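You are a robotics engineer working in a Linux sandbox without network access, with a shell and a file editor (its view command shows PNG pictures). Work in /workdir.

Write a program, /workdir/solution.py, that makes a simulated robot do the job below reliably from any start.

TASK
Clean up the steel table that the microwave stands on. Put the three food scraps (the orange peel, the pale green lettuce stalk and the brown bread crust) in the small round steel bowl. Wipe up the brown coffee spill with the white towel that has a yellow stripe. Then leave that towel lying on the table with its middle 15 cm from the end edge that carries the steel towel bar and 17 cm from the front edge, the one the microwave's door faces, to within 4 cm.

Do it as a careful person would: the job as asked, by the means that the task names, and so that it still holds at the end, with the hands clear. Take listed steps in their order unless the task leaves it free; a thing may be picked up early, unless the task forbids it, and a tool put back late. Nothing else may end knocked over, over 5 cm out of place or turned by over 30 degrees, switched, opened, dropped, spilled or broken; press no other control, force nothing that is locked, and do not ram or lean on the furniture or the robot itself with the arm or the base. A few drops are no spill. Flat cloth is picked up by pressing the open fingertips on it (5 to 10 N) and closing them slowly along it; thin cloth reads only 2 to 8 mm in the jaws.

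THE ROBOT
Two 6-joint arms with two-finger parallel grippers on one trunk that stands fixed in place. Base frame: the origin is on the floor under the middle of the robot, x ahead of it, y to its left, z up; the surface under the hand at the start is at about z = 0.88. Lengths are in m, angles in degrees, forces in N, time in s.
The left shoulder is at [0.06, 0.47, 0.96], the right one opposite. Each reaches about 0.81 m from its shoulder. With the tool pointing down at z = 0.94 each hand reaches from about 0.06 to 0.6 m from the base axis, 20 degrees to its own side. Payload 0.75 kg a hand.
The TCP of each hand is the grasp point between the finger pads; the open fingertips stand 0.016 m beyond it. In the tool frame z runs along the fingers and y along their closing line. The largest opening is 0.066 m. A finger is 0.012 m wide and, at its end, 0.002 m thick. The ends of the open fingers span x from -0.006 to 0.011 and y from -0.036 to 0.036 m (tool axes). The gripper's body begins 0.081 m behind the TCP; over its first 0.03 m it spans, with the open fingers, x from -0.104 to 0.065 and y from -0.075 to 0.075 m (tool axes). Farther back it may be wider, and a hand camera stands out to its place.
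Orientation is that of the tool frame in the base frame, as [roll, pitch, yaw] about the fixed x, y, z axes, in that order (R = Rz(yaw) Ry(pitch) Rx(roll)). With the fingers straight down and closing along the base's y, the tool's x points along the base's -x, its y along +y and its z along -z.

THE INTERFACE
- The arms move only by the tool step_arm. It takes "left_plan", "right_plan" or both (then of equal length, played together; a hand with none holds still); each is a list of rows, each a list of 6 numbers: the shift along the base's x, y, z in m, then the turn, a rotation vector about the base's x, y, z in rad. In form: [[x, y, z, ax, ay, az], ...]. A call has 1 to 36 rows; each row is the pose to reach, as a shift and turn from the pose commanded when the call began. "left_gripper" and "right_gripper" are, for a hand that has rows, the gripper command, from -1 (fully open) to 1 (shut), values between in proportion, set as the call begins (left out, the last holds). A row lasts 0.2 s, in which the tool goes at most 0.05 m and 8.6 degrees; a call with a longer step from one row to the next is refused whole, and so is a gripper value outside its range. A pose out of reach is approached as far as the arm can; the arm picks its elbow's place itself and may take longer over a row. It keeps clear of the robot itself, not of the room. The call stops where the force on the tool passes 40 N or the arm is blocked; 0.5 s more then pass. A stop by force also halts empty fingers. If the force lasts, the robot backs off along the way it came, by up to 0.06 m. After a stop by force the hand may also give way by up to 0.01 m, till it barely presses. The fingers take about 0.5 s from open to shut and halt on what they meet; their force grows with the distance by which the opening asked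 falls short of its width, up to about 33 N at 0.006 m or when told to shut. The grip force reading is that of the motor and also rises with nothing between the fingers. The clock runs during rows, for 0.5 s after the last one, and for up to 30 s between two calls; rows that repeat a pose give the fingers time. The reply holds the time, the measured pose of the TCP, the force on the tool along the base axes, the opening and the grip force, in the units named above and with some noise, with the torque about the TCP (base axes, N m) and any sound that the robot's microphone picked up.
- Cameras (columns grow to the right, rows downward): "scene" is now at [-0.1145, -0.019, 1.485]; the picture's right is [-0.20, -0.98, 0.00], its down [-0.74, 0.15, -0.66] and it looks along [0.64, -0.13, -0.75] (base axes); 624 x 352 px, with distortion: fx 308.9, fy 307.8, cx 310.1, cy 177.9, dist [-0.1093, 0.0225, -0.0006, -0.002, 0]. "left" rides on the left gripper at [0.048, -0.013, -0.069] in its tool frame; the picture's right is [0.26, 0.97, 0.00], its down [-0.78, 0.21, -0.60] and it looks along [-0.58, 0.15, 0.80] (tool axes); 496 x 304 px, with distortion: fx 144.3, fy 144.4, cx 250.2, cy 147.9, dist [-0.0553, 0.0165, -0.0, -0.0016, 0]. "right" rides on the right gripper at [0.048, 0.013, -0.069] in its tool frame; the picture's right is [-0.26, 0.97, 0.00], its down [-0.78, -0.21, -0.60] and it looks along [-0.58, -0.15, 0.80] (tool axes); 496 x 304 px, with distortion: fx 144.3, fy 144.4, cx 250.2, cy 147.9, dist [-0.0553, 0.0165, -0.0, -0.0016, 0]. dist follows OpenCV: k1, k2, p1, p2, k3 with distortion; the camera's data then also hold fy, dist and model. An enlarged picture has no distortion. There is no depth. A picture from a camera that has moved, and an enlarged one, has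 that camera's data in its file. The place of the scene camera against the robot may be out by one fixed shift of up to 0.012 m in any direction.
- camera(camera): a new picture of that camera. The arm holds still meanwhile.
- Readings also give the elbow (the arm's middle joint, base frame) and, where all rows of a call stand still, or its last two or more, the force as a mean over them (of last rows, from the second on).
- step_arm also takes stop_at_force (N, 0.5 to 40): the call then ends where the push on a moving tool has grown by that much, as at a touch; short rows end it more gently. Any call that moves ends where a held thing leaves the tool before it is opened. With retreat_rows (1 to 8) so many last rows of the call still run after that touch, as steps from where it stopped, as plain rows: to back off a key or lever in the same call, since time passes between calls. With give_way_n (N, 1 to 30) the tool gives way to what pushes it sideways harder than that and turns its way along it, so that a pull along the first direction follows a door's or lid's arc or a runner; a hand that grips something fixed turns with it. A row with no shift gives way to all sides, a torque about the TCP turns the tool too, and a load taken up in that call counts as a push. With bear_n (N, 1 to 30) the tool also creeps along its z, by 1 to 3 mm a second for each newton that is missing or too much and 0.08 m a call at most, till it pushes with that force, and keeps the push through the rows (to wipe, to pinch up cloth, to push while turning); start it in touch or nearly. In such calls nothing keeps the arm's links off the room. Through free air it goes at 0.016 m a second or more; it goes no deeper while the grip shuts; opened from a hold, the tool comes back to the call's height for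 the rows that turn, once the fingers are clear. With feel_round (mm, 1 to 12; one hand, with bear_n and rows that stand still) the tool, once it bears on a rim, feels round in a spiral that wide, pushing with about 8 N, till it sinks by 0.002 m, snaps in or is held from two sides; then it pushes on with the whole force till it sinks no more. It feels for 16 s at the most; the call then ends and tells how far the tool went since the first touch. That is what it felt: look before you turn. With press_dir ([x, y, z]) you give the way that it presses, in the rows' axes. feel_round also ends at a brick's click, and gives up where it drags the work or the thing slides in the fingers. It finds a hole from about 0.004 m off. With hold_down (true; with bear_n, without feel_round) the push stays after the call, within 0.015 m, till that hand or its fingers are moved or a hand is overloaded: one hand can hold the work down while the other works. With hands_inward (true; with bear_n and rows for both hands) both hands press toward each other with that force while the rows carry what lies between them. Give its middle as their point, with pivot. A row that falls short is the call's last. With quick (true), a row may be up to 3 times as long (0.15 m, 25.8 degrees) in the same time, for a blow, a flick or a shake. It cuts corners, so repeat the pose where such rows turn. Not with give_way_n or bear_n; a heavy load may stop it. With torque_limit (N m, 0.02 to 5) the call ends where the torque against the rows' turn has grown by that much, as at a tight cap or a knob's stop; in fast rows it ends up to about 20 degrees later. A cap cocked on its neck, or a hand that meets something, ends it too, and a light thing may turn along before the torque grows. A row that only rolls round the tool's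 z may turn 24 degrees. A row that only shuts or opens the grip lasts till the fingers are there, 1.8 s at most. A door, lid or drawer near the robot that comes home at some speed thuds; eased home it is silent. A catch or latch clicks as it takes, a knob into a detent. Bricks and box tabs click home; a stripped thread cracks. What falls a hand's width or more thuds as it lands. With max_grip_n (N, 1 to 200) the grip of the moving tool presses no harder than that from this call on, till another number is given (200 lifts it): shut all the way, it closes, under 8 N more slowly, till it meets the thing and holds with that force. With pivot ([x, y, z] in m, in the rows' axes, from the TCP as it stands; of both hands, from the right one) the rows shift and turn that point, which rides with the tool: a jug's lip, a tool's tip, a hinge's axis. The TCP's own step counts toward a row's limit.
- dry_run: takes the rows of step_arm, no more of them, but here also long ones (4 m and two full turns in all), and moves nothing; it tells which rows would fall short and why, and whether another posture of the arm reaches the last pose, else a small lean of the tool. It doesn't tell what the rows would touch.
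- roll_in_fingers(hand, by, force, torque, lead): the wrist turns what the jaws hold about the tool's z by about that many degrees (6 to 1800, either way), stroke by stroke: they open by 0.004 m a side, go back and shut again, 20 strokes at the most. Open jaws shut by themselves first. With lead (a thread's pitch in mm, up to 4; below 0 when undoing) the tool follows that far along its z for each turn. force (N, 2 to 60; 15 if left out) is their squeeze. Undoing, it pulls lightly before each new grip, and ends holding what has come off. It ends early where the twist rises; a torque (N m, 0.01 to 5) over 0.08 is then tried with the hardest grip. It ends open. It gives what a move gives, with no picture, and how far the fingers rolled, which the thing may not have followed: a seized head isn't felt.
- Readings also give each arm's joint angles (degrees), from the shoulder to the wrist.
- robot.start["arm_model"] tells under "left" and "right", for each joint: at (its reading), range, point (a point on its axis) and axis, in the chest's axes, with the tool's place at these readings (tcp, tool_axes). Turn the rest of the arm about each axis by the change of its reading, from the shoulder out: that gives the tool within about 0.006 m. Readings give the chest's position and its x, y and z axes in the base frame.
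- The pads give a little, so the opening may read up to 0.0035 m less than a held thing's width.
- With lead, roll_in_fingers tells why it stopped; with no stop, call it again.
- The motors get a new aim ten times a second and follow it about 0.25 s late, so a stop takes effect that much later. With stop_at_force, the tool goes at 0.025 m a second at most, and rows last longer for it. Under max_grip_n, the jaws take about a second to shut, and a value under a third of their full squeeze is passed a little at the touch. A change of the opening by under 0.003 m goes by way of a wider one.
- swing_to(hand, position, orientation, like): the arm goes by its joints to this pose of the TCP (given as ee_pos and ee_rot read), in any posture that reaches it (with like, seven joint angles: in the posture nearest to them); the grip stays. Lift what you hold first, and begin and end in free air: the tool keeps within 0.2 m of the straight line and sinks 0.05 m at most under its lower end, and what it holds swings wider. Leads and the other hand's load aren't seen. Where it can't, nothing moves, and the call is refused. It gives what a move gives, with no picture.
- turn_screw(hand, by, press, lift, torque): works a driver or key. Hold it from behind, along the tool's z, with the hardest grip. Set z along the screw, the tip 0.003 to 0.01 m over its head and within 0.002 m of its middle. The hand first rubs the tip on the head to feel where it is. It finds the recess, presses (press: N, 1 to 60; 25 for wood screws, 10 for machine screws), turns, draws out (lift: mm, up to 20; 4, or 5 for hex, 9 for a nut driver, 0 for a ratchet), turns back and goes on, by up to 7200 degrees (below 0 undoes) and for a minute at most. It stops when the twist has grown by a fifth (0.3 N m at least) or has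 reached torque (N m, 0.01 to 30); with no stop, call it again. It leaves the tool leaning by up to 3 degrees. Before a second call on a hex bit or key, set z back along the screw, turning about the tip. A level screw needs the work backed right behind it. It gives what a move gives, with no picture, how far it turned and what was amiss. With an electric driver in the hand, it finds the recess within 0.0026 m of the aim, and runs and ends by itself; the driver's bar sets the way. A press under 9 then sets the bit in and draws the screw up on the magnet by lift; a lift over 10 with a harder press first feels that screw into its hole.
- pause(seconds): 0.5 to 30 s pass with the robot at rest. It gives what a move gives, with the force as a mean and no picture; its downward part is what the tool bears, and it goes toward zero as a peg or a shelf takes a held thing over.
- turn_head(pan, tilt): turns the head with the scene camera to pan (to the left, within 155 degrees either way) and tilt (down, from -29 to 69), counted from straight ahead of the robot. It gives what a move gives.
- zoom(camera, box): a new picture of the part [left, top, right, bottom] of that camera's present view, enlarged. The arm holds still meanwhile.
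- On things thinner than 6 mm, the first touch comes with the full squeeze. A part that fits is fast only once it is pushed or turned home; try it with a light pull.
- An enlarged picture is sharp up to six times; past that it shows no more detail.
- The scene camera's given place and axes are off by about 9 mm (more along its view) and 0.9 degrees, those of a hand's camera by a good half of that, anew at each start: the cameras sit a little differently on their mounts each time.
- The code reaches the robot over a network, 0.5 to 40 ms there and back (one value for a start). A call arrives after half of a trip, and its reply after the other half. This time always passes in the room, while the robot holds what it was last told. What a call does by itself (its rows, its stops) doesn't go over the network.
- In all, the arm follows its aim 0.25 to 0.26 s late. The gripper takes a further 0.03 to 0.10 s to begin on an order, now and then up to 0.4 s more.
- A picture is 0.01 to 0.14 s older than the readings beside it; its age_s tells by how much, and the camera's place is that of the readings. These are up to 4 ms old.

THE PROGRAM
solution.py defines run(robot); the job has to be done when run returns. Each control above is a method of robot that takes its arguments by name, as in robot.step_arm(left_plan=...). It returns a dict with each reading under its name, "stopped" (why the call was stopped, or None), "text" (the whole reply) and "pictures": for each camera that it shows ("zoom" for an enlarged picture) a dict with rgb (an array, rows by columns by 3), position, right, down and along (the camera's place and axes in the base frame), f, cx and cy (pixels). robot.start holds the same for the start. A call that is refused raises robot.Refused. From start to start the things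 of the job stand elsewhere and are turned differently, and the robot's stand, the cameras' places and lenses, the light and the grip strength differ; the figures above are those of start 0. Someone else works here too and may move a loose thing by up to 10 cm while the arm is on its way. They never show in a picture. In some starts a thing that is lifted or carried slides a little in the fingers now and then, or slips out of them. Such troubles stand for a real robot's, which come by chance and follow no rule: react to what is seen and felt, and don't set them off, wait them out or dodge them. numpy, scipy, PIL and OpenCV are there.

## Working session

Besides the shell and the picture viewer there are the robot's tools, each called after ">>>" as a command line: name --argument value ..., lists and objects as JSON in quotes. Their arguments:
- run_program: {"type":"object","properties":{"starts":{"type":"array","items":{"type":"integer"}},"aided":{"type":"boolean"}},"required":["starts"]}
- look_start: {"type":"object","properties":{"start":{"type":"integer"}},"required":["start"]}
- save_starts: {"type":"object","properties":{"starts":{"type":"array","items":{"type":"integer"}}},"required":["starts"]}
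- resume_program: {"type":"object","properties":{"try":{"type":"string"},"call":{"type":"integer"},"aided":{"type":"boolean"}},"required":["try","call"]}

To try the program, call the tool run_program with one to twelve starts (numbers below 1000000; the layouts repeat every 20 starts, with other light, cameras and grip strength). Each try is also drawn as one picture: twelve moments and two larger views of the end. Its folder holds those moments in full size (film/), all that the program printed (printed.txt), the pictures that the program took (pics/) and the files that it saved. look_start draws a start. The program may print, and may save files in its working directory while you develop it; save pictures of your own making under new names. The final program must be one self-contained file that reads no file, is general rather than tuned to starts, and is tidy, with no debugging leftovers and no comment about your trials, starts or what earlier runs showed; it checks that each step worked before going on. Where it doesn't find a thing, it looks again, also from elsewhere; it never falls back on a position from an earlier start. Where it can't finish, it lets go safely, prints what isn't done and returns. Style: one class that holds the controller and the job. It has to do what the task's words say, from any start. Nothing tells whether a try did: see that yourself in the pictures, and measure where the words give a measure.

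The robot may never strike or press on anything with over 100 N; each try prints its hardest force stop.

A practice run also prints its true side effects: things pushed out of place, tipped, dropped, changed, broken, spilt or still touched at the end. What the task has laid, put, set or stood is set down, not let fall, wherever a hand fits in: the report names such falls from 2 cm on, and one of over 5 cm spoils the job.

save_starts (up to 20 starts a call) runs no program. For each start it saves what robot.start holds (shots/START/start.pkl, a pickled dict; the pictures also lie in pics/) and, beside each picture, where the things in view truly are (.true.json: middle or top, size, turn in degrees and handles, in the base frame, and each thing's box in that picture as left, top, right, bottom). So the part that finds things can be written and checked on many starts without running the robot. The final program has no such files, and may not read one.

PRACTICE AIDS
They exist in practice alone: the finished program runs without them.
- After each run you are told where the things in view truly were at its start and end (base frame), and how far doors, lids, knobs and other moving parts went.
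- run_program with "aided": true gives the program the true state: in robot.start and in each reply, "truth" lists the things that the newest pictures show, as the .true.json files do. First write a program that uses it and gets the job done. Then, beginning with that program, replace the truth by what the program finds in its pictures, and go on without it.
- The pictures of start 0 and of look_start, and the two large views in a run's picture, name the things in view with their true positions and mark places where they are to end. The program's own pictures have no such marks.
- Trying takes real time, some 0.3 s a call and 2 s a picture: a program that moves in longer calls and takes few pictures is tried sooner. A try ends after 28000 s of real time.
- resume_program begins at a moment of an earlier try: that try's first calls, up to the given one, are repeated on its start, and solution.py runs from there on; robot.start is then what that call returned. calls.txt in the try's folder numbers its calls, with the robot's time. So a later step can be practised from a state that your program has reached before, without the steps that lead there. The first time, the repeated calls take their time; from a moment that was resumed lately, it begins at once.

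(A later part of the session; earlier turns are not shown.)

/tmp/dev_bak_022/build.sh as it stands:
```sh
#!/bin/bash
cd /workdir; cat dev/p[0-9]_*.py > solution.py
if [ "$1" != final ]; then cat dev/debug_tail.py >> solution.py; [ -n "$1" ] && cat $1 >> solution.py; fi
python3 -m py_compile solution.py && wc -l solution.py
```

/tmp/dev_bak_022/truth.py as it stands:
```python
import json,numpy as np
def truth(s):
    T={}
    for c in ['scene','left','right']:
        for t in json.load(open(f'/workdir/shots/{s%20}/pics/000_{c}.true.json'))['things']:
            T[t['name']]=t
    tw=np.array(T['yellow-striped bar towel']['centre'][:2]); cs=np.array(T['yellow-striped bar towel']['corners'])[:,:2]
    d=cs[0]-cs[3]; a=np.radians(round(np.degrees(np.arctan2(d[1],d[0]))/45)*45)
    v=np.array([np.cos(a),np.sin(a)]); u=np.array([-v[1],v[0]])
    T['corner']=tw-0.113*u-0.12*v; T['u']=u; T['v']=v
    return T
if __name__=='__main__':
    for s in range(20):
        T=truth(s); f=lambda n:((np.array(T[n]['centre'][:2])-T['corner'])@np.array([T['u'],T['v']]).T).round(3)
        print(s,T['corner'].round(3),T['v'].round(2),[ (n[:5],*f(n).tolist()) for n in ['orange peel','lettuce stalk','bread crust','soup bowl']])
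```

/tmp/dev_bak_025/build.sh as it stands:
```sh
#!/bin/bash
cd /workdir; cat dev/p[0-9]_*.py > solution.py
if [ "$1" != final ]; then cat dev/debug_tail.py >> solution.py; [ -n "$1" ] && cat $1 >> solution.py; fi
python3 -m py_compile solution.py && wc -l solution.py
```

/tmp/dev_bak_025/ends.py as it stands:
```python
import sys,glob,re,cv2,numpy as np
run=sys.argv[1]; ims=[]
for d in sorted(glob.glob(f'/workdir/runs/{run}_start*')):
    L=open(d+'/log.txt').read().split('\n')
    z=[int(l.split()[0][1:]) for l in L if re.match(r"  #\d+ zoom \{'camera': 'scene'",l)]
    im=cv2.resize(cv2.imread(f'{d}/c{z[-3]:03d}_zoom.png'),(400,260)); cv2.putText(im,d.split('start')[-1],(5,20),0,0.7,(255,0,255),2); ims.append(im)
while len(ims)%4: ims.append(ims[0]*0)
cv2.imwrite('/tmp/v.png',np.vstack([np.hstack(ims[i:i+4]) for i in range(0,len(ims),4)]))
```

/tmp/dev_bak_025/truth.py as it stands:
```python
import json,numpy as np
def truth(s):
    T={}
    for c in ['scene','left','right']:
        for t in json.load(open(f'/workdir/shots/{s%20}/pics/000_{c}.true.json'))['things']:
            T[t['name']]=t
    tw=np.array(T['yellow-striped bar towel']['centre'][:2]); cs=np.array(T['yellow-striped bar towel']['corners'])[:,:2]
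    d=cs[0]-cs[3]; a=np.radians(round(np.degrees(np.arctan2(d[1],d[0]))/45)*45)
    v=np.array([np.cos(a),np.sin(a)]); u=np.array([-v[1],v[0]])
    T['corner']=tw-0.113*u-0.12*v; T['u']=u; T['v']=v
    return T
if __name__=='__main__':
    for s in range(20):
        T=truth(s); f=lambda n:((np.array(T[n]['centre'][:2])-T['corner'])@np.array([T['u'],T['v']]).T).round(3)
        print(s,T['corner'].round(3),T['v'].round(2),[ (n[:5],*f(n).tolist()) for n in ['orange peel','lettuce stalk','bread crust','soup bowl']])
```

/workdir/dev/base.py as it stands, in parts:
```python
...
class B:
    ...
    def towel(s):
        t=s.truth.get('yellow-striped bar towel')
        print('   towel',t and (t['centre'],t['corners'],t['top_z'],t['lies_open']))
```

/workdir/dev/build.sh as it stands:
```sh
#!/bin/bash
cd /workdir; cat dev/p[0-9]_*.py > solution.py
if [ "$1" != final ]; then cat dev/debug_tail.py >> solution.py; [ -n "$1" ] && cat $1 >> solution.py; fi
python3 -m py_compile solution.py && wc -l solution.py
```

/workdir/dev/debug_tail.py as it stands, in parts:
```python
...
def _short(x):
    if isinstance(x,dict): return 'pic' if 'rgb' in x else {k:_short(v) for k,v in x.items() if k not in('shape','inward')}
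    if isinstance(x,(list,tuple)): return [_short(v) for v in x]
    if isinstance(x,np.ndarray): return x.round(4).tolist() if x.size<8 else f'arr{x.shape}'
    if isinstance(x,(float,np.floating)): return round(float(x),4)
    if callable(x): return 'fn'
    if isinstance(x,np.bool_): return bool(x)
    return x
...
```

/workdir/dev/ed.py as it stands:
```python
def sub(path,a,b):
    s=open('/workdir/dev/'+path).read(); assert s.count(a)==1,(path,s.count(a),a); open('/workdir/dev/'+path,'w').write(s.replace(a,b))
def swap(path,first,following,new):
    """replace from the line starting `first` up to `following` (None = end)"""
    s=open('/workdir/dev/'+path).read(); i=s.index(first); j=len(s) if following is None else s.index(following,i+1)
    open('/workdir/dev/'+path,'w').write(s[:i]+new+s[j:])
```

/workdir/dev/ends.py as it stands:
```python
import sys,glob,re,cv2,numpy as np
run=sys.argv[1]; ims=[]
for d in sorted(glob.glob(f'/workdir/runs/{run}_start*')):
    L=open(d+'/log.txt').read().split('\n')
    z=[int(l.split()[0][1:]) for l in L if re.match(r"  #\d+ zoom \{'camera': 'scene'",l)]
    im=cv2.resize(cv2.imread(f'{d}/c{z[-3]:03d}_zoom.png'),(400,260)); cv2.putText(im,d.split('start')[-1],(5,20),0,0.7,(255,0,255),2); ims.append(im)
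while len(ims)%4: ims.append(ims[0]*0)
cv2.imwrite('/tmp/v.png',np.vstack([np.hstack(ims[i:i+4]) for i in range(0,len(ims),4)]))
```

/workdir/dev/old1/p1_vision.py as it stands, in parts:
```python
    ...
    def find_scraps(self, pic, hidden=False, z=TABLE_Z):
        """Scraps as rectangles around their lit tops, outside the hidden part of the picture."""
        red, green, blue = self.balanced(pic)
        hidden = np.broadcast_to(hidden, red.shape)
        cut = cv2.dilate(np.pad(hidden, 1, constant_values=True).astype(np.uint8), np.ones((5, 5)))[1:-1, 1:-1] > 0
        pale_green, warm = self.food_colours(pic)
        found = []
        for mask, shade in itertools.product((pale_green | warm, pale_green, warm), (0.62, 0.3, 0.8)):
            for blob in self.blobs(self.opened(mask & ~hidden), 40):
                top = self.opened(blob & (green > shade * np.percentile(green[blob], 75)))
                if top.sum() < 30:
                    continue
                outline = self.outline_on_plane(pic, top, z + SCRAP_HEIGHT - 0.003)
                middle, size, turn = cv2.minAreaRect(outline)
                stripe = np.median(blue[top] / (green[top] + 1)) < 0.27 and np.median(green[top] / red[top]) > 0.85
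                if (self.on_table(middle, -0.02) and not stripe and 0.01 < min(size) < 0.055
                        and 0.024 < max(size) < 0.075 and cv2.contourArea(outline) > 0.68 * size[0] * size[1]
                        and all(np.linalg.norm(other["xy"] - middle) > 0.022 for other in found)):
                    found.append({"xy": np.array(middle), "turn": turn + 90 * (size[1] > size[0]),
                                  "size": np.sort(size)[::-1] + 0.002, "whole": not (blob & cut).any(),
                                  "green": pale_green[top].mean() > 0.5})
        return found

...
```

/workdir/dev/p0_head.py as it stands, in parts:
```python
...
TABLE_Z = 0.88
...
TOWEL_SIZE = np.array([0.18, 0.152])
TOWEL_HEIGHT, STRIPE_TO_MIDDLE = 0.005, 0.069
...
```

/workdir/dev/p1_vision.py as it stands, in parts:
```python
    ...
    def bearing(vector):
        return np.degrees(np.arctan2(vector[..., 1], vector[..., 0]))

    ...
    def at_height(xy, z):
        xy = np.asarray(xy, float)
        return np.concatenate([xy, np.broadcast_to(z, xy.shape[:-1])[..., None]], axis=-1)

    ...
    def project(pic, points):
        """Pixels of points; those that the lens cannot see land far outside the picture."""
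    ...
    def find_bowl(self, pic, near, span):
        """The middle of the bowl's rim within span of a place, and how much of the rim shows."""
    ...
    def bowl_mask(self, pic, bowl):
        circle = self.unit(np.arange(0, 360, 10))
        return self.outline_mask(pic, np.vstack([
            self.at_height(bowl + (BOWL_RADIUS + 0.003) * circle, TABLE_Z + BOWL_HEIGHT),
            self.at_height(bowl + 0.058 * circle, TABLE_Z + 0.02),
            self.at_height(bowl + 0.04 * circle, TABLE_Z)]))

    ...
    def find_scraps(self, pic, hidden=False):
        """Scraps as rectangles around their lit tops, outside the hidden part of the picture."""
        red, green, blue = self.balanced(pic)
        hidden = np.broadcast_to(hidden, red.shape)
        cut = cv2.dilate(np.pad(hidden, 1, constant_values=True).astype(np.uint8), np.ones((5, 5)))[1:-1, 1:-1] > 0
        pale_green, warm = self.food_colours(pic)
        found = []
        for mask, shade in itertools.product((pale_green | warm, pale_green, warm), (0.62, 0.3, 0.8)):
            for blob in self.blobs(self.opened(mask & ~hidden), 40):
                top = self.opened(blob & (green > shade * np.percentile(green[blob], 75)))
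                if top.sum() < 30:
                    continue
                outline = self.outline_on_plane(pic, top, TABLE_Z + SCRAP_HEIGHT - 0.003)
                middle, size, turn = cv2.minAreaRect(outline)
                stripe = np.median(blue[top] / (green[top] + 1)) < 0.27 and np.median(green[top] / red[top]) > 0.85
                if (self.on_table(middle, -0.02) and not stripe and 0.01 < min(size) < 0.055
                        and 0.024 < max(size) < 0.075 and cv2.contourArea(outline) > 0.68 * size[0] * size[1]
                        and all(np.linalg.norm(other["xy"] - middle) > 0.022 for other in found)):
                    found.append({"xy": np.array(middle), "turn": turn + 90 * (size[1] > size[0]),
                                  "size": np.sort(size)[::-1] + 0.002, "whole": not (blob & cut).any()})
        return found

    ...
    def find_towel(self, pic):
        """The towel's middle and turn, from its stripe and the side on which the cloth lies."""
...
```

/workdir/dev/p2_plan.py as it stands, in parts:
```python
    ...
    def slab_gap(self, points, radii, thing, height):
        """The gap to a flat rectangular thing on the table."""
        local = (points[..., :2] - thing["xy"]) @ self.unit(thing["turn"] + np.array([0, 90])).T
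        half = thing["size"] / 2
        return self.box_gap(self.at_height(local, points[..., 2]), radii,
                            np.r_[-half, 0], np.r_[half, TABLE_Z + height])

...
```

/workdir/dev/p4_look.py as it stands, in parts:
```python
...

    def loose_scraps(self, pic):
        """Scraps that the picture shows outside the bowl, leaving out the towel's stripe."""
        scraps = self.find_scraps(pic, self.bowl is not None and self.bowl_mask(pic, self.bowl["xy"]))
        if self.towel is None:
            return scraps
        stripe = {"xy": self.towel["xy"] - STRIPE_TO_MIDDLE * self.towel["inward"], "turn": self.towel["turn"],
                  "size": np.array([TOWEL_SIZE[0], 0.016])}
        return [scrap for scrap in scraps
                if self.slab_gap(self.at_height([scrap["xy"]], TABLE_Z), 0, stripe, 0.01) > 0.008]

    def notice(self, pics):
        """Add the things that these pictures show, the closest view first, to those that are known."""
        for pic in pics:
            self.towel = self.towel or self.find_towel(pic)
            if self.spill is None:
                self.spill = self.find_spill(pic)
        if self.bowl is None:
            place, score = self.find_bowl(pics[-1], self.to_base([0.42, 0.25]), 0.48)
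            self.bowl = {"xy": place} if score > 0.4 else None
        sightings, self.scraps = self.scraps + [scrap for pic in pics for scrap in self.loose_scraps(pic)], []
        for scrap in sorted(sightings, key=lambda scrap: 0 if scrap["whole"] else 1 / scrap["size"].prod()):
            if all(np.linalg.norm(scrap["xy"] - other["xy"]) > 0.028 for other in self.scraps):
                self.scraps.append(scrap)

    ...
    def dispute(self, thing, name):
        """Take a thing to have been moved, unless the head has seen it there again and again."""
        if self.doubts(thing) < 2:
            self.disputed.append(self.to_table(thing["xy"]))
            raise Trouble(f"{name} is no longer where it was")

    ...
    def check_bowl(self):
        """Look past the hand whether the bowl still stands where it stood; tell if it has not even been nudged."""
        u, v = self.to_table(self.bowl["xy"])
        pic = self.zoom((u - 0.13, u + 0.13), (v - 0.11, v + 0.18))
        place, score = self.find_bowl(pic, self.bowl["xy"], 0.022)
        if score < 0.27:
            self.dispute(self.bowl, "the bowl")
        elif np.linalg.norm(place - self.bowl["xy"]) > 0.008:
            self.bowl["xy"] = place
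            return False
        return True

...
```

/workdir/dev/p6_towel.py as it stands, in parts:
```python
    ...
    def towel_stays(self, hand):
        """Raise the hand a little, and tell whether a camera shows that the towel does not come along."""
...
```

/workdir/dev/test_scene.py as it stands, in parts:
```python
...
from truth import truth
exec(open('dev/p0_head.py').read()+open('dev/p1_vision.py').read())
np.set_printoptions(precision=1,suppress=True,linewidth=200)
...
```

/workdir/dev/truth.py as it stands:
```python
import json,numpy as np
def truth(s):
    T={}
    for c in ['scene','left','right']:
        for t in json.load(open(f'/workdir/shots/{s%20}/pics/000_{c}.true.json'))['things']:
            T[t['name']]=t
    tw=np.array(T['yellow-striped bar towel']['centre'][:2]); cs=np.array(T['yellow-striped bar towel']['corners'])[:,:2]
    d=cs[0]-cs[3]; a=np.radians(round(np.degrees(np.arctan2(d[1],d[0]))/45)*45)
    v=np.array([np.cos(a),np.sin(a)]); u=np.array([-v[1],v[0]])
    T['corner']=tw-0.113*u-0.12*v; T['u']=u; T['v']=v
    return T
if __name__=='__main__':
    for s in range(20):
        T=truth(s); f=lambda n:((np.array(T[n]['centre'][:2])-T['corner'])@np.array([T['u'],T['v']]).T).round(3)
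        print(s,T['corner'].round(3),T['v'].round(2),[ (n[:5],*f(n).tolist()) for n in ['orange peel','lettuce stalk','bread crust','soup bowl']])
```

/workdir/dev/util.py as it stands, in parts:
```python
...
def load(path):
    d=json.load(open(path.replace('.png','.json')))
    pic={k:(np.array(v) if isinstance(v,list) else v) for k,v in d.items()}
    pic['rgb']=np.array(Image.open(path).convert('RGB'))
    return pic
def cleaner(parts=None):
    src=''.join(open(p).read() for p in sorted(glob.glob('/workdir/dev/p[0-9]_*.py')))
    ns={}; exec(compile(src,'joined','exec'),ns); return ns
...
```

```bash
cd /workdir; python3 dev/towel_err.py 027; grep -c "towel_stays.*False" runs/027*/log.txt | tr '\n' ' '; echo; python3 dev/ends.py 027; for s in 213 219; do echo "== $s"; grep -n -E "TROUBLE" runs/027_start$s/log.txt | grep -v -E "pick_up TROUBLE a scrap|put_in_bowl"; done; for r in runs/027_start*; do echo -n "$r: "; grep -E "find_bowl .* 0.022 " $r/log.txt | sed -E 's/.*find_bowl \[([-0-9.]*), ([-0-9.]*)\] 0.022 -> \[\[([-0-9.]*), ([-0-9.]*)\], ([0-9.]*)\]/\1 \2 \3 \4 \5/' | awk '{printf "%.0f/%.2f ", 1000*sqrt(($1-$3)^2+($2-$4)^2), $5}'; echo; done
```

```text
027_start202  [0 -1] a-2 | 1: true-goal [-19 -46] seen-true [3 -3] a-3 | 2: true-goal [9 -2] seen-true [0 -2] a-8
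027_start209  [1 0] a-2 | 1: true-goal [-25 -50] seen-true [2 -1] a-6 | 2: true-goal [3 -1] seen-true [4 2] a-7
027_start210  [-1 0] a0 | 1: true-goal [-26 -23] seen-true [2 4] a8 | 2: true-goal [-4 -3] seen-true [1 2] a2
027_start213  [0 1] a-0 | 1: true-goal [-22 -50] seen-true [1 10] a4 | 2: true-goal [-5 -7] seen-true [-1 0] a4
027_start214  [-1 -1] a-2 | 1: true-goal [-19 -43] seen-true [4 -2] a-8 | 2: true-goal [14 1] seen-true [5 -2] a-8
027_start215  [-2 2] a0 | 1: true-goal [-24 -56] seen-true [0 2] a0 | 2: true-goal [1 -10] seen-true [0 -4] a-1
027_start216  [1 -1] a-2 | 1: true-goal [-38 -50] seen-true [5 -6] a-0 | 2: true-goal [2 0] seen-true [2 -2] a-10
027_start219  [0 -1] a-2 | 1: true-goal [-18 -52] seen-true [4 -3] a-10 | 2: true-goal [10 -2] seen-true [3 -2] a-10
runs/027_start202/log.txt:0 runs/027_start209/log.txt:0 runs/027_start210/log.txt:0 runs/027_start213/log.txt:0 runs/027_start214/log.txt:0 runs/027_start215/log.txt:0 runs/027_start216/log.txt:0 runs/027_start219/log.txt:0 
== 213
242:check_scrap TROUBLE a scrap is no longer where it was
267:check_scrap TROUBLE a scrap is no longer where it was
320:pick_up TROUBLE the fingers closed on nothing
346:check_scrap TROUBLE a scrap is no longer where it was
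371:check_scrap TROUBLE a scrap is no longer where it was
== 219
218:check_bowl TROUBLE the bowl is no longer where it was
288:check_bowl TROUBLE the bowl is no longer where it was
350:pick_up TROUBLE the fingers closed on nothing
runs/027_start202: 0/0.55 2/0.58 0/0.58 0/0.66 
runs/027_start209: 2/0.57 2/0.58 0/0.43 
runs/027_start210: 2/0.48 0/0.40 0/0.55 
runs/027_start213: 9/0.49 0/0.52 0/0.58 6/0.54 
runs/027_start214: 2/0.62 0/0.59 0/0.58 2/0.58 
runs/027_start215: 2/0.51 2/0.52 0/0.57 
runs/027_start216: 0/0.61 0/0.65 0/0.61 
runs/027_start219: 2/0.56 2/0.45 0/0.20 0/0.22 0/0.55 
```

View /tmp/v.png

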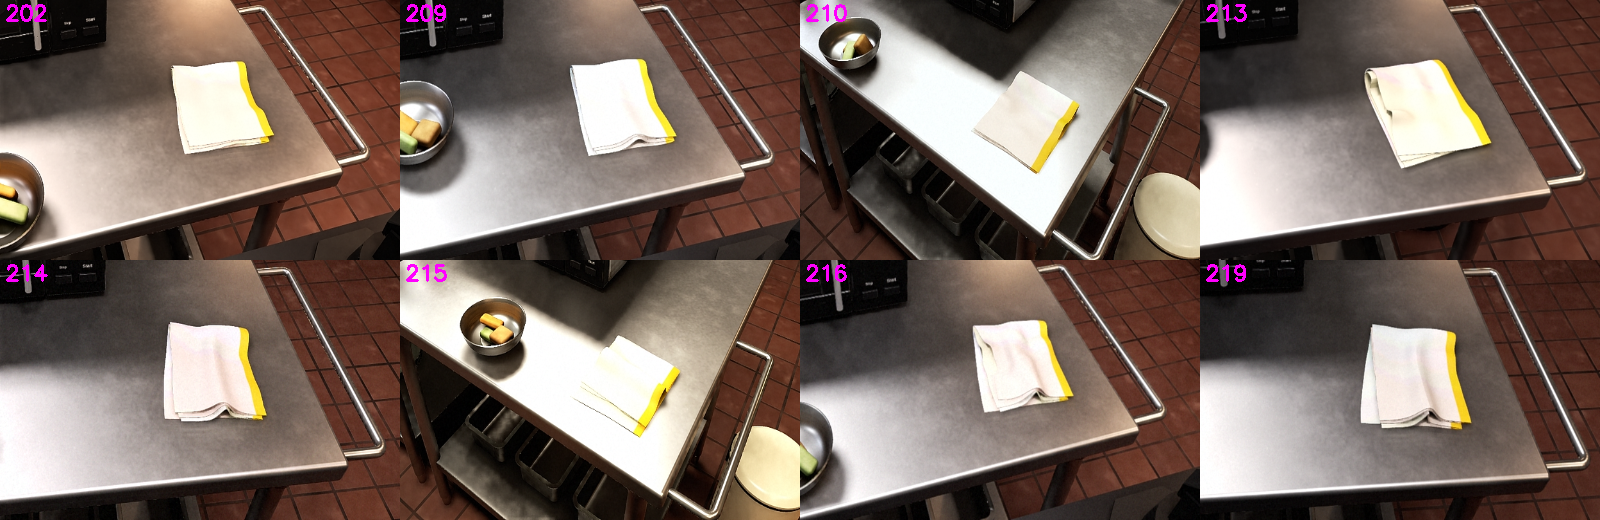

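```bash
cd /workdir; sed -n '226,244p;250,268p;330,347p' runs/027_start213/log.txt | grep -v -E "find_towel|find_stripe|find_bowl|^switch|^plan_room" | sed -E "s/ -> None//; s/'xy': //g; s/'turn': //g; s/, \('(soup|lettuc|bread|yellow|oil|hot|dip)[^)]*\)//g" | uniq | cut -c1-230
```

```text
      truth [('orange', [0.447, 0.126, 0.91], 138.0)]
survey ['fn'] -> [{[0.4546, -0.3555], 158.7103, 'size': [0.0476, 0.0399], 'whole': True}] [{[0.4819, 0.108]}, {[0.4033, -0.3537], 177.522, 'size': [0.18, 0.152]}, [{[0.4546, -0.3555], 158.7103, 'size': [0.0476, 0.0399], 'whole': T
choose_scrap [] -> [{[0.4546, -0.3555], 158.7103, 'size': [0.0476, 0.0399], 'whole': True}, 'right', True] 
  #117 t203.1 r n2 d[0. 0. 0.] {'right_gripper': -1.0} [0.1445, -0.7073, 1.166] [179.5, -1.1, 110.1] F [-0.1, 0.6, 0.6] w 0.0661 0.1  
  #118 t208.3 r n23 d[ 252.  320. -149.]  [0.3949, -0.3866, 1.0213] [-176.1, -0.6, -162.9] F [1.1, -0.3, 6.3] w 0.0661 0.0  
travel ['right', [0.3961, -0.3769, 1.02, 15.4729, 0.0]] 
  #119 camera {'camera': 'right'}
      truth [('orange', [0.447, 0.126, 0.91], 138.0)]
calibrate ['right', 'pic', [0.3921, -0.3772, 1.0213, 15.5074, -0.6138]] {'left': [-0.6, 2.2, -0.1, 2.1], 'right': [-0.1, 2.9, 0.1, 1.1]}
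  #120 zoom {'camera': 'right', 'box': [219, 72, 296, 146]}
      truth [('orange', [0.447, 0.126, 0.91], 138.0)]
check_scrap TROUBLE a scrap is no longer where it was
pick_up TROUBLE a scrap is no longer where it was
free_hand ['right'] 
  #124 zoom {'camera': 'scene', 'box': [143, 142, 474, 281]}
      truth [('orange', [0.447, 0.126, 0.91], 138.0)]
survey ['fn'] -> [{[0.4328, -0.3679], 80.4593, 'size': [0.046, 0.0428], 'whole': True}] [{[0.462, 0.0972]}, {[0.3835, -0.3645], 177.5379, 'size': [0.18, 0.152]}, [{[0.4328, -0.3679], 80.4593, 'size': [0.046, 0.0428], 'whole': True
choose_scrap [] -> [{[0.4328, -0.3679], 80.4593, 'size': [0.046, 0.0428], 'whole': True}, 'right', True] 
  #125 t227.9 r n2 d[0. 0. 0.] {'right_gripper': -1.0} [0.1413, -0.7088, 1.1665] [-178.5, -1.7, 110.3] F [0.6, -1.7, 0.0] w 0.0661 0.0  
  #126 t233.1 r n23 d[ 253.  321. -150.]  [0.394, -0.3858, 1.0235] [-176.5, -0.7, -163.3] F [1.0, 1.0, 5.8] w 0.0661 0.1  
travel ['right', [0.3942, -0.3785, 1.02, 15.3142, 0.0]] 
  #127 camera {'camera': 'right'}
      truth [('orange', [0.447, 0.126, 0.91], 138.0)]
calibrate ['right', 'pic', [0.3911, -0.3765, 1.0235, 15.1507, -0.7584]] {'left': [-0.6, 2.2, -0.1, 2.1], 'right': [-0.1, 2.9, 0.1, 1.2]}
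  #128 zoom {'camera': 'right', 'box': [217, 71, 294, 145]}
      truth [('orange', [0.447, 0.126, 0.91], 138.0)]
check_scrap TROUBLE a scrap is no longer where it was
pick_up TROUBLE a scrap is no longer where it was
      truth [('orange', [0.447, 0.126, 0.91], 138.0)]
survey ['fn'] -> [{[0.4432, -0.3243], 84.6773, 'size': [0.0569, 0.0454], 'whole': True}] [{[0.462, 0.0972]}, {[0.384, -0.3636], 179.204, 'size': [0.18, 0.152]}, [{[0.4432, -0.3243], 84.6773, 'size': [0.0569, 0.0454], 'whole': True
choose_scrap [] -> [{[0.4432, -0.3243], 84.6773, 'size': [0.0569, 0.0454], 'whole': True}, 'right', True] 
  #160 t308.0 r n2 d[0. 0. 0.] {'right_gripper': -1.0} [0.1423, -0.7105, 1.1722] [-177.4, 0.4, 109.5] F [0.7, -1.8, 1.1] w 0.0658 0.1  
  #161 t313.8 r n26 d[ 265.  365. -156.]  [0.4038, -0.3441, 1.0208] [-176.5, -0.5, -157.5] F [-1.8, -2.2, 2.1] w 0.0658 0.1  
travel ['right', [0.4059, -0.3385, 1.02, 20.8126, 0.0]] 
  #162 camera {'camera': 'right'}
      truth [('orange', [0.447, 0.126, 0.91], 138.0)]
calibrate ['right', 'pic', [0.4008, -0.3383, 1.021, 20.8755, -0.6504]] {'left': [-0.6, 2.2, -0.1, 2.1], 'right': [-0.6, 2.9, 0.2, 0.7]}
  #163 zoom {'camera': 'right', 'box': [218, 73, 294, 146]}
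      truth [('orange', [0.447, 0.126, 0.91], 138.0)]
check_scrap TROUBLE a scrap is no longer where it was
pick_up TROUBLE a scrap is no longer where it was
```

```bash
cd /workdir; python3 - <<'E'
import cv2, numpy as np
r='runs/027_start213/'
ims=[cv2.resize(cv2.imread(r+f),(500,340)) for f in ['c114_zoom.png','c116_zoom.png','c119_right.png','c157_zoom.png','c159_zoom.png','c163_zoom.png']]
cv2.imwrite('/tmp/v.png',np.vstack([np.hstack(ims[:3]),np.hstack(ims[3:])]))
E
sed -n '272,325p' runs/027_start213/log.txt | grep -v -E "find_towel|find_stripe|find_bowl|^switch|^plan_room|truth|^calibrate" | cut -c1-200; grep ^survey runs/027_start213/log.txt | cut -c1-130
```

```text
  #131 zoom {'camera': 'scene', 'box': [159, 165, 334, 276]}
  #132 zoom {'camera': 'scene', 'box': [143, 142, 474, 281]}
survey ['fn'] -> [{'xy': [0.4349, -0.365], 'turn': 156.8827, 'size': [0.0478, 0.0411], 'whole': True}] [{'xy': [0.462, 0.0972]}, {'xy': [0.3835, -0.3645], 'turn': 177.5378, 'size': [0.18, 0.152]}, [{'
choose_scrap [] -> [{'xy': [0.4349, -0.365], 'turn': 156.8827, 'size': [0.0478, 0.0411], 'whole': True}, 'right', True] 
  #133 t253.9 r n2 d[0. 0. 0.] {'right_gripper': -1.0} [0.1401, -0.7084, 1.1685] [-178.4, -1.0, 110.3] F [-1.1, 2.7, -2.0] w 0.0661 0.0  
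  #134 t259.1 r n23 d[ 256.  323. -152.]  [0.3946, -0.3853, 1.0207] [-176.3, -1.1, -162.9] F [0.8, 1.1, 5.2] w 0.0661 0.0  
travel ['right', [0.3964, -0.3758, 1.02, 15.6511, 0.0]] -> None 
  #135 camera {'camera': 'right'}
  #136 zoom {'camera': 'right', 'box': [219, 74, 296, 147]}
check_scrap ['right', {'xy': [0.4349, -0.365], 'turn': 156.8827, 'size': [0.0478, 0.0411], 'whole': True}] -> None [0.0, 0.0]
  #137 t262.2 r n9 d[ 23.  23. -53.]  [0.4189, -0.3635, 0.9674] [-177.7, 26.1, 160.2] F [0.4, -0.5, 6.8] w 0.0661 0.0  
travel ['right', [0.414, -0.356, 0.9641, -23.1173, 24.0], {'xy': [0.4349, -0.365], 'turn': 156.8827, 'size': [0.0478, 0.0411], 'whole': True}] -> None 
  #138 camera {'camera': 'right'}
  #139 zoom {'camera': 'right', 'box': [184, 6, 307, 121]}
check_scrap ['right', {'xy': [0.4349, -0.365], 'turn': 156.8827, 'size': [0.0478, 0.0411], 'whole': True}] -> None [0.0, 0.0]
  #140 t264.3 r n4 d[ 16.  -3. -31.]  [0.4338, -0.3645, 0.9358] [-177.5, 26.2, 160.5] F [-0.2, 1.6, 6.7] w 0.0661 0.1  
  #141 camera {'camera': 'right'}
  #142 zoom {'camera': 'right', 'box': [158, 0, 317, 133]}
check_scrap ['right', {'xy': [0.4349, -0.365], 'turn': 156.8827, 'size': [0.0478, 0.0411], 'whole': True}] -> None [0.0, 0.0]
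  #143 t266.1 r n5 d[ 0. -0.  0.] {'bear_n': 3} [0.4352, -0.3646, 0.9284] [-177.5, 26.2, 160.5] F [2.0, 0.8, 5.5] w 0.0661 0.0  
  #144 t267.6 r n5 d[-1.  0.  0.] {'bear_n': 3} [0.4346, -0.3648, 0.9235] [-177.5, 26.2, 160.4] F [0.5, 1.2, 6.4] w 0.0661 0.0  
  #145 t269.2 r n5 d[-0.  0.  0.] {'bear_n': 3} [0.4344, -0.365, 0.919] [-177.5, 26.3, 160.3] F [0.5, 0.6, 7.4] w 0.0661 0.0  
  #146 t270.7 r n5 d[0. 1. 0.] {'bear_n': 3} [0.4345, -0.3649, 0.9128] [-177.4, 26.2, 160.4] F [0.4, 0.4, 6.8] w 0.0661 0.0  
  #147 t271.9 r n3 d[0. 0. 0.] {'bear_n': 3} [0.4347, -0.3646, 0.9073] [-177.4, 26.1, 160.5] F [2.0, 0.5, 6.8] w 0.0661 0.0  
  #148 t273.0 r n3 d[0. 0. 0.] {'bear_n': 3} [0.4349, -0.3643, 0.9053] [-177.5, 26.2, 160.5] F [1.9, 0.7, 8.3] w 0.0658 0.0  
  #149 t274.1 r n3 d[0. 0. 0.] {'bear_n': 3} [0.4352, -0.3642, 0.905] [-177.6, 26.3, 160.5] F [0.6, 1.4, 9.4] w 0.0658 0.1  
  #150 t275.3 r n3 d[0. 0. 0.] {'bear_n': 3} [0.4351, -0.3643, 0.9048] [-177.6, 26.3, 160.5] F [-1.1, -1.1, 7.6] w 0.0658 0.1  
  #151 t276.4 r n3 d[0. 0. 0.] {'bear_n': 3} [0.4351, -0.3641, 0.9049] [-177.7, 26.3, 160.5] F [-0.3, 0.6, 10.0] w 0.0658 0.0  
sink ['right', [0.4308, -0.3632, 0.8991, -23.1173, 24.0]] -> 0.0033 
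  #152 t277.1 r n1 d[0. 0. 6.]  [0.4345, -0.3642, 0.9049] [-177.5, 26.1, 160.4] F [-3.5, -1.0, 0.5] w 0.0661 0.0  
  #153 t282.1 r n6 d[0. 0. 0.] {'max_grip_n': 15, 'right_gripper': 1.0} [0.4337, -0.3642, 0.9051] [-177.1, 26.0, 160.7] F [-2.0, 0.8, 3.8] w 0.0 25.6  
pick_up TROUBLE the fingers closed on nothing
  #154 t284.0 r n5 d[0. 0. 0.] {'right_gripper': -1.0} [0.4336, -0.3651, 0.9054] [-177.0, 26.0, 160.6] F [-2.5, -0.6, 3.7] w 0.0658 0.1  
  #155 t285.1 r n3 d[ 2.  0. 32.]  [0.4332, -0.3641, 0.9238] [-177.4, 25.2, 160.7] F [0.4, 1.2, -9.7] w 0.0658 0.2  
free_hand ['right'] -> None 
  #156 t291.5 r n29 d[-296. -345.  235.]  [0.1429, -0.7095, 1.1707] [-177.4, -0.2, 109.7] F [0.0, 1.7, -5.2] w 0.0658 0.0  
  #157 zoom {'camera': 'scene', 'box': [284, 150, 454, 260]}
survey ['fn'] -> [{'xy': [0.4508, -0.1296], 'turn': 148.9827, 'size': [0.0619, 0.0244], 'whole': True}, {'xy': [0.4249, -0.0495], 
survey ['fn'] -> [{'xy': [0.4697, -0.1206], 'turn': 148.9829, 'size': [0.0619, 0.0244], 'whole': True}, {'xy': [0.3348, -0.182], '
survey ['fn'] -> [{'xy': [0.4681, -0.1205], 'turn': 148.9829, 'size': [0.0619, 0.0244], 'whole': True}] [{'xy': [0.4792, 0.1065]},
survey ['fn'] -> [{'xy': [0.4546, -0.3555], 'turn': 158.7103, 'size': [0.0476, 0.0399], 'whole': True}] [{'xy': [0.4819, 0.108]}, 
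survey ['fn'] -> [{'xy': [0.4328, -0.3679], 'turn': 80.4593, 'size': [0.046, 0.0428], 'whole': True}] [{'xy': [0.462, 0.0972]}, {'
survey ['fn'] -> [{'xy': [0.4349, -0.365], 'turn': 156.8827, 'size': [0.0478, 0.0411], 'whole': True}] [{'xy': [0.462, 0.0972]}, {
survey ['fn'] -> [{'xy': [0.4432, -0.3243], 'turn': 84.6773, 'size': [0.0569, 0.0454], 'whole': True}] [{'xy': [0.462, 0.0972]}, {
survey ['fn'] -> [{'xy': [0.4434, -0.3246], 'turn': 85.2041, 'size': [0.0585, 0.0448], 'whole': True}] [{'xy': [0.462, 0.0972]}, {
survey ['fn'] -> True [{'xy': [0.462, 0.0972]}, {'xy': [0.3841, -0.3635], 'turn': 179.1948, 'size': [0.18, 0.152]}, []]
survey ['fn'] -> True [{'xy': [0.462, 0.0972]}, {'xy': [0.384, -0.3636], 'turn': 179.2259, 'size': [0.18, 0.152]}, [{'xy': [0.4436
survey ['fn'] -> True [{'xy': [0.462, 0.0972]}, {'xy': [0.3937, -0.3486], 'turn': -176.371, 'size': [0.18, 0.152]}, []]
survey ['fn'] -> {'xy': [0.3937, -0.3486], 'turn': -176.3628, 'size': [0.18, 0.152]} [{'xy': [0.462, 0.0972]}, {'xy': [0.3937, -0.
survey ['fn'] -> {'xy': [0.4268, -0.3337], 'turn': -176.2569, 'size': [0.18, 0.152]} [{'xy': [0.462, 0.0972]}, {'xy': [0.4268, -0.
```

View /tmp/v.png

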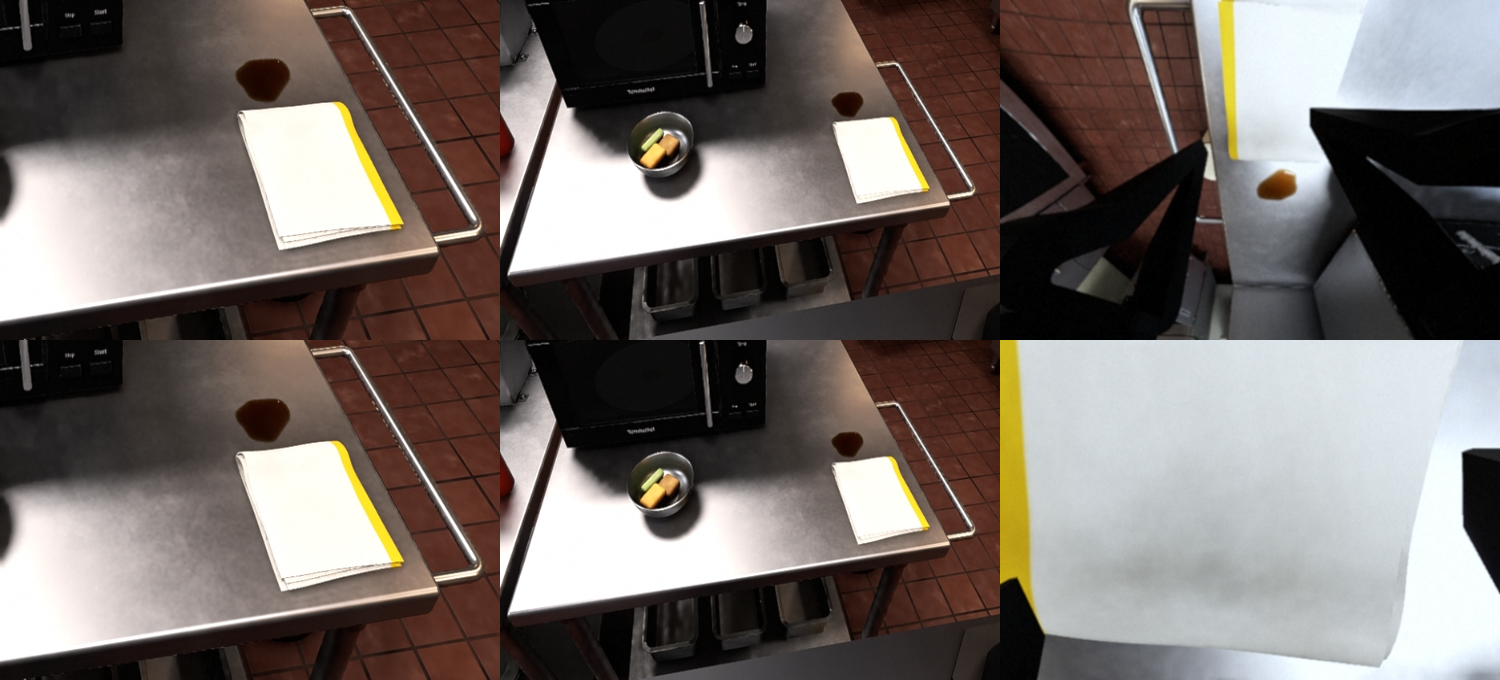

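```bash
cd /workdir; cat > dev/t13.py <<'E'
import sys,re; sys.path.insert(0,'dev')
from util import *
from truth import truth
from multiprocessing import Pool
ns=cleaner(); C=ns['TableCleaner']
def job(r):
    T=truth(int(r.split('start')[1])); c=C.__new__(C); c.corner=T['corner']; c.axes=np.array([T['u'],T['v']]); c.towel_side=None
    L=open(r+'/log.txt').read().split('\n'); zs=[]; out=[]; known={}
    for i,l in enumerate(L):
        m=re.match(r"  #(\d+) zoom \{'camera': 'scene'",l)
        if l.startswith('      truth'):
            for n,x,y,z in re.findall(r"\('([a-z ]+)', \[([-0-9.]+), ([-0-9.]+), ([-0-9.]+)",l): known[n]=np.array([float(x),float(y),float(z)])
        if m: zs.append(int(m.group(1)))
        if l.startswith('survey') and len(zs)>=3 and 'soup b' in known:
            loose={n:known[n] for n in ('orange','lettuc','bread ') if n in known and np.linalg.norm((known[n]-known['soup b'])[:2])>0.06}
            got=set()
            for n in zs[-3:]:
                pic=load(f'{r}/c{n:03d}_zoom.png'); b,s=c.find_bowl(pic,known['soup b'][:2],0.04)
                c.bowl={'xy':b if s>0.35 else known['soup b'][:2]}; c.towel=c.find_towel(pic) or ({'xy':known['yellow'][:2],'turn':c.bearing(c.axes[1]),'inward':c.axes[0],'size':np.array([.18,.152])} if 'yellow' in known else None)
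                for f in c.loose_scraps(pic):
                    k=min(loose,key=lambda k:np.linalg.norm(loose[k][:2]-f['xy']),default=None)
                    if k is None or np.linalg.norm(loose[k][:2]-f['xy'])>0.045: k='FALSE'
                    got.add(k); px=c.project(pic,np.r_[f['xy'],0.893]).astype(int)
                    col=np.median(pic['rgb'][max(px[1]-2,0):px[1]+3,max(px[0]-2,0):px[0]+3].reshape(-1,3),axis=0)
                    out.append((k,r,n,col.astype(int).tolist(),(f['size']*1e3).round().tolist(),((f['xy']-c.corner)@c.axes.T).round(2).tolist()))
            out+=[('MISS',r,zs[-1],k) for k in loose if k not in got]
    return out
if __name__=='__main__':
    rs=sorted(r for a in sys.argv[1:] for r in glob.glob(f'runs/{a}_start*') if os.path.exists(r+'/log.txt'))
    with Pool(os.cpu_count()) as p: out=sum(p.map(job,rs),[])
    pickle.dump(out,open('/tmp/dets.pkl','wb'))
    from collections import Counter; print(Counter(o[0] for o in out))
    for o in [o for o in out if o[0] in('FALSE','MISS')][:40]: print(o)
    le=sorted((o for o in out if o[0]=='lettuc'),key=lambda o:(o[3][1]-o[3][2])/o[3][1]); print(*le[:14],sep='\n')
E
nproc; time python3 dev/t13.py 017 020 021 022 023 027
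```

```text
2
Counter({'bread ': 541, 'orange': 333, 'lettuc': 246, 'FALSE': 28, 'MISS': 9})
('FALSE', 'runs/017_start104', 156, [248, 239, 221], [27.0, 13.0], [0.19, 0.16])
('FALSE', 'runs/021_start128', 249, [210, 208, 194], [28.0, 12.0], [0.16, 0.1])
('FALSE', 'runs/021_start130', 271, [255, 255, 240], [35.0, 24.0], [0.16, 0.16])
('FALSE', 'runs/021_start131', 274, [238, 231, 210], [31.0, 12.0], [0.11, 0.19])
('FALSE', 'runs/021_start135', 10, [207, 149, 67], [38.0, 37.0], [0.23, 0.34])
('FALSE', 'runs/021_start135', 12, [211, 155, 71], [39.0, 37.0], [0.23, 0.34])
('MISS', 'runs/021_start135', 12, 'bread ')
('FALSE', 'runs/021_start135', 49, [208, 150, 68], [38.0, 37.0], [0.23, 0.34])
('FALSE', 'runs/021_start135', 51, [213, 156, 72], [39.0, 37.0], [0.23, 0.34])
('MISS', 'runs/021_start135', 51, 'bread ')
('FALSE', 'runs/021_start135', 67, [208, 151, 68], [38.0, 37.0], [0.23, 0.34])
('FALSE', 'runs/021_start135', 69, [212, 156, 71], [39.0, 37.0], [0.23, 0.34])
('MISS', 'runs/021_start135', 69, 'bread ')
('FALSE', 'runs/021_start135', 98, [208, 151, 69], [38.0, 37.0], [0.23, 0.34])
('FALSE', 'runs/021_start135', 100, [211, 155, 71], [38.0, 37.0], [0.23, 0.34])
('MISS', 'runs/021_start135', 100, 'bread ')
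('MISS', 'runs/021_start138', 162, 'bread ')
('MISS', 'runs/021_start138', 165, 'bread ')
('FALSE', 'runs/021_start138', 199, [255, 246, 219], [63.0, 34.0], [0.12, 0.06])
('MISS', 'runs/021_start138', 201, 'bread ')
('FALSE', 'runs/021_start138', 203, [254, 245, 219], [61.0, 34.0], [0.12, 0.06])
('MISS', 'runs/021_start138', 205, 'bread ')
('MISS', 'runs/021_start138', 231, 'bread ')
('FALSE', 'runs/027_start202', 95, [255, 255, 239], [28.0, 25.0], [0.16, 0.18])
('FALSE', 'runs/027_start209', 176, [253, 249, 229], [54.0, 20.0], [0.11, 0.06])
('FALSE', 'runs/027_start213', 12, [255, 254, 241], [48.0, 40.0], [0.09, 0.15])
('FALSE', 'runs/027_start213', 51, [255, 254, 241], [46.0, 40.0], [0.09, 0.15])
('FALSE', 'runs/027_start213', 116, [254, 254, 241], [48.0, 40.0], [0.09, 0.15])
('FALSE', 'runs/027_start213', 124, [255, 254, 241], [47.0, 43.0], [0.08, 0.15])
('FALSE', 'runs/027_start213', 132, [255, 254, 242], [48.0, 41.0], [0.09, 0.15])
('FALSE', 'runs/027_start213', 159, [254, 252, 239], [57.0, 45.0], [0.13, 0.16])
('FALSE', 'runs/027_start213', 167, [254, 252, 240], [59.0, 45.0], [0.13, 0.16])
('FALSE', 'runs/027_start213', 178, [254, 252, 239], [58.0, 45.0], [0.13, 0.16])
('FALSE', 'runs/027_start214', 212, [255, 250, 234], [71.0, 48.0], [0.17, 0.09])
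('FALSE', 'runs/027_start216', 175, [254, 255, 238], [52.0, 40.0], [0.07, 0.06])
('FALSE', 'runs/027_start216', 179, [255, 255, 238], [53.0, 38.0], [0.07, 0.06])
('FALSE', 'runs/027_start216', 214, [255, 248, 230], [31.0, 21.0], [0.22, 0.16])
('lettuc', 'runs/021_start128', 115, [210, 208, 174], [60.0, 26.0], [0.22, 0.07])
('lettuc', 'runs/021_start128', 123, [210, 208, 174], [59.0, 26.0], [0.22, 0.07])
('lettuc', 'runs/021_start128', 52, [209, 208, 173], [60.0, 26.0], [0.22, 0.07])
('lettuc', 'runs/021_start128', 72, [209, 208, 173], [60.0, 26.0], [0.22, 0.07])
('lettuc', 'runs/021_start128', 80, [209, 208, 173], [60.0, 26.0], [0.22, 0.07])
('lettuc', 'runs/027_start209', 10, [251, 255, 212], [61.0, 25.0], [0.24, 0.17])
('lettuc', 'runs/021_start128', 10, [209, 208, 172], [60.0, 26.0], [0.22, 0.07])
('lettuc', 'runs/027_start209', 89, [250, 254, 210], [61.0, 25.0], [0.24, 0.17])
('lettuc', 'runs/021_start137', 12, [246, 255, 210], [59.0, 27.0], [0.22, 0.11])
('lettuc', 'runs/021_start137', 53, [245, 255, 210], [58.0, 27.0], [0.22, 0.11])
('lettuc', 'runs/021_start137', 100, [245, 255, 210], [60.0, 24.0], [0.23, 0.03])
('lettuc', 'runs/027_start209', 52, [250, 255, 209], [61.0, 25.0], [0.24, 0.17])
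('lettuc', 'runs/022_start9', 10, [252, 255, 208], [62.0, 25.0], [0.23, 0.16])
('lettuc', 'runs/021_start128', 82, [205, 206, 167], [60.0, 26.0], [0.22, 0.08])
real	1m40.139s
user	2m53.689s
sys	0m13.696s
```

```bash
cd /workdir; python3 - <<'E'
import sys; sys.path.insert(0,'dev')
from ed import *
sub('p1_vision.py','''                stripe = np.median(blue[top] / (green[top] + 1)) < 0.27 and np.median(green[top] / red[top]) > 0.85
''','''                pallor = np.median(blue[top] / (green[top] + 1))
                stripe = pallor < 0.27 and np.median(green[top] / red[top]) > 0.85
''')
sub('p1_vision.py','''"whole": not (blob & cut).any()})''','''"whole": not (blob & cut).any(),
                                  "whitish": pallor > 0.84})''')
swap('p4_look.py','    def loose_scraps(self, pic):','    def notice(','''    def loose_scraps(self, pic):
        """Scraps that the picture shows outside the bowl, leaving out the towel's stripe and glare on its cloth."""
        scraps = self.find_scraps(pic, self.bowl is not None and self.bowl_mask(pic, self.bowl["xy"]))
        if self.towel is None:
            return scraps
        stripe = {"xy": self.towel["xy"] - STRIPE_TO_MIDDLE * self.towel["inward"], "turn": self.towel["turn"],
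                  "size": np.array([TOWEL_SIZE[0], 0.016])}
        return [scrap for scrap in scraps if self.slab_gap(self.at_height([scrap["xy"]], TABLE_Z), 0,
                                                           self.towel if scrap["whitish"] else stripe, 0.01) > 0.008]

''')
sub('p4_look.py','''        if score < 0.27:
            self.dispute(self.bowl, "the bowl")
        elif np.linalg.norm(place - self.bowl["xy"]) > 0.008:
''','''        moved = np.linalg.norm(place - self.bowl["xy"])
        if score < (0.15 if moved < 0.005 else 0.27):
            self.dispute(self.bowl, "the bowl")
        elif moved > 0.008:
''')
sub('debug_tail.py',"('shape','inward')","('shape','inward','whitish')")
E
time python3 dev/t13.py 017 020 021 022 023 027 | grep -v -E "start135|^\('lettuc"
```

```text
Counter({'bread ': 541, 'orange': 333, 'lettuc': 246, 'MISS': 9, 'FALSE': 8})
('MISS', 'runs/021_start138', 162, 'bread ')
('MISS', 'runs/021_start138', 165, 'bread ')
('MISS', 'runs/021_start138', 201, 'bread ')
('MISS', 'runs/021_start138', 205, 'bread ')
('MISS', 'runs/021_start138', 231, 'bread ')
real	1m42.898s
user	2m59.065s
sys	0m8.013s
```

```bash
cd /workdir; dev/build.sh
```

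```text
1525 solution.py
```

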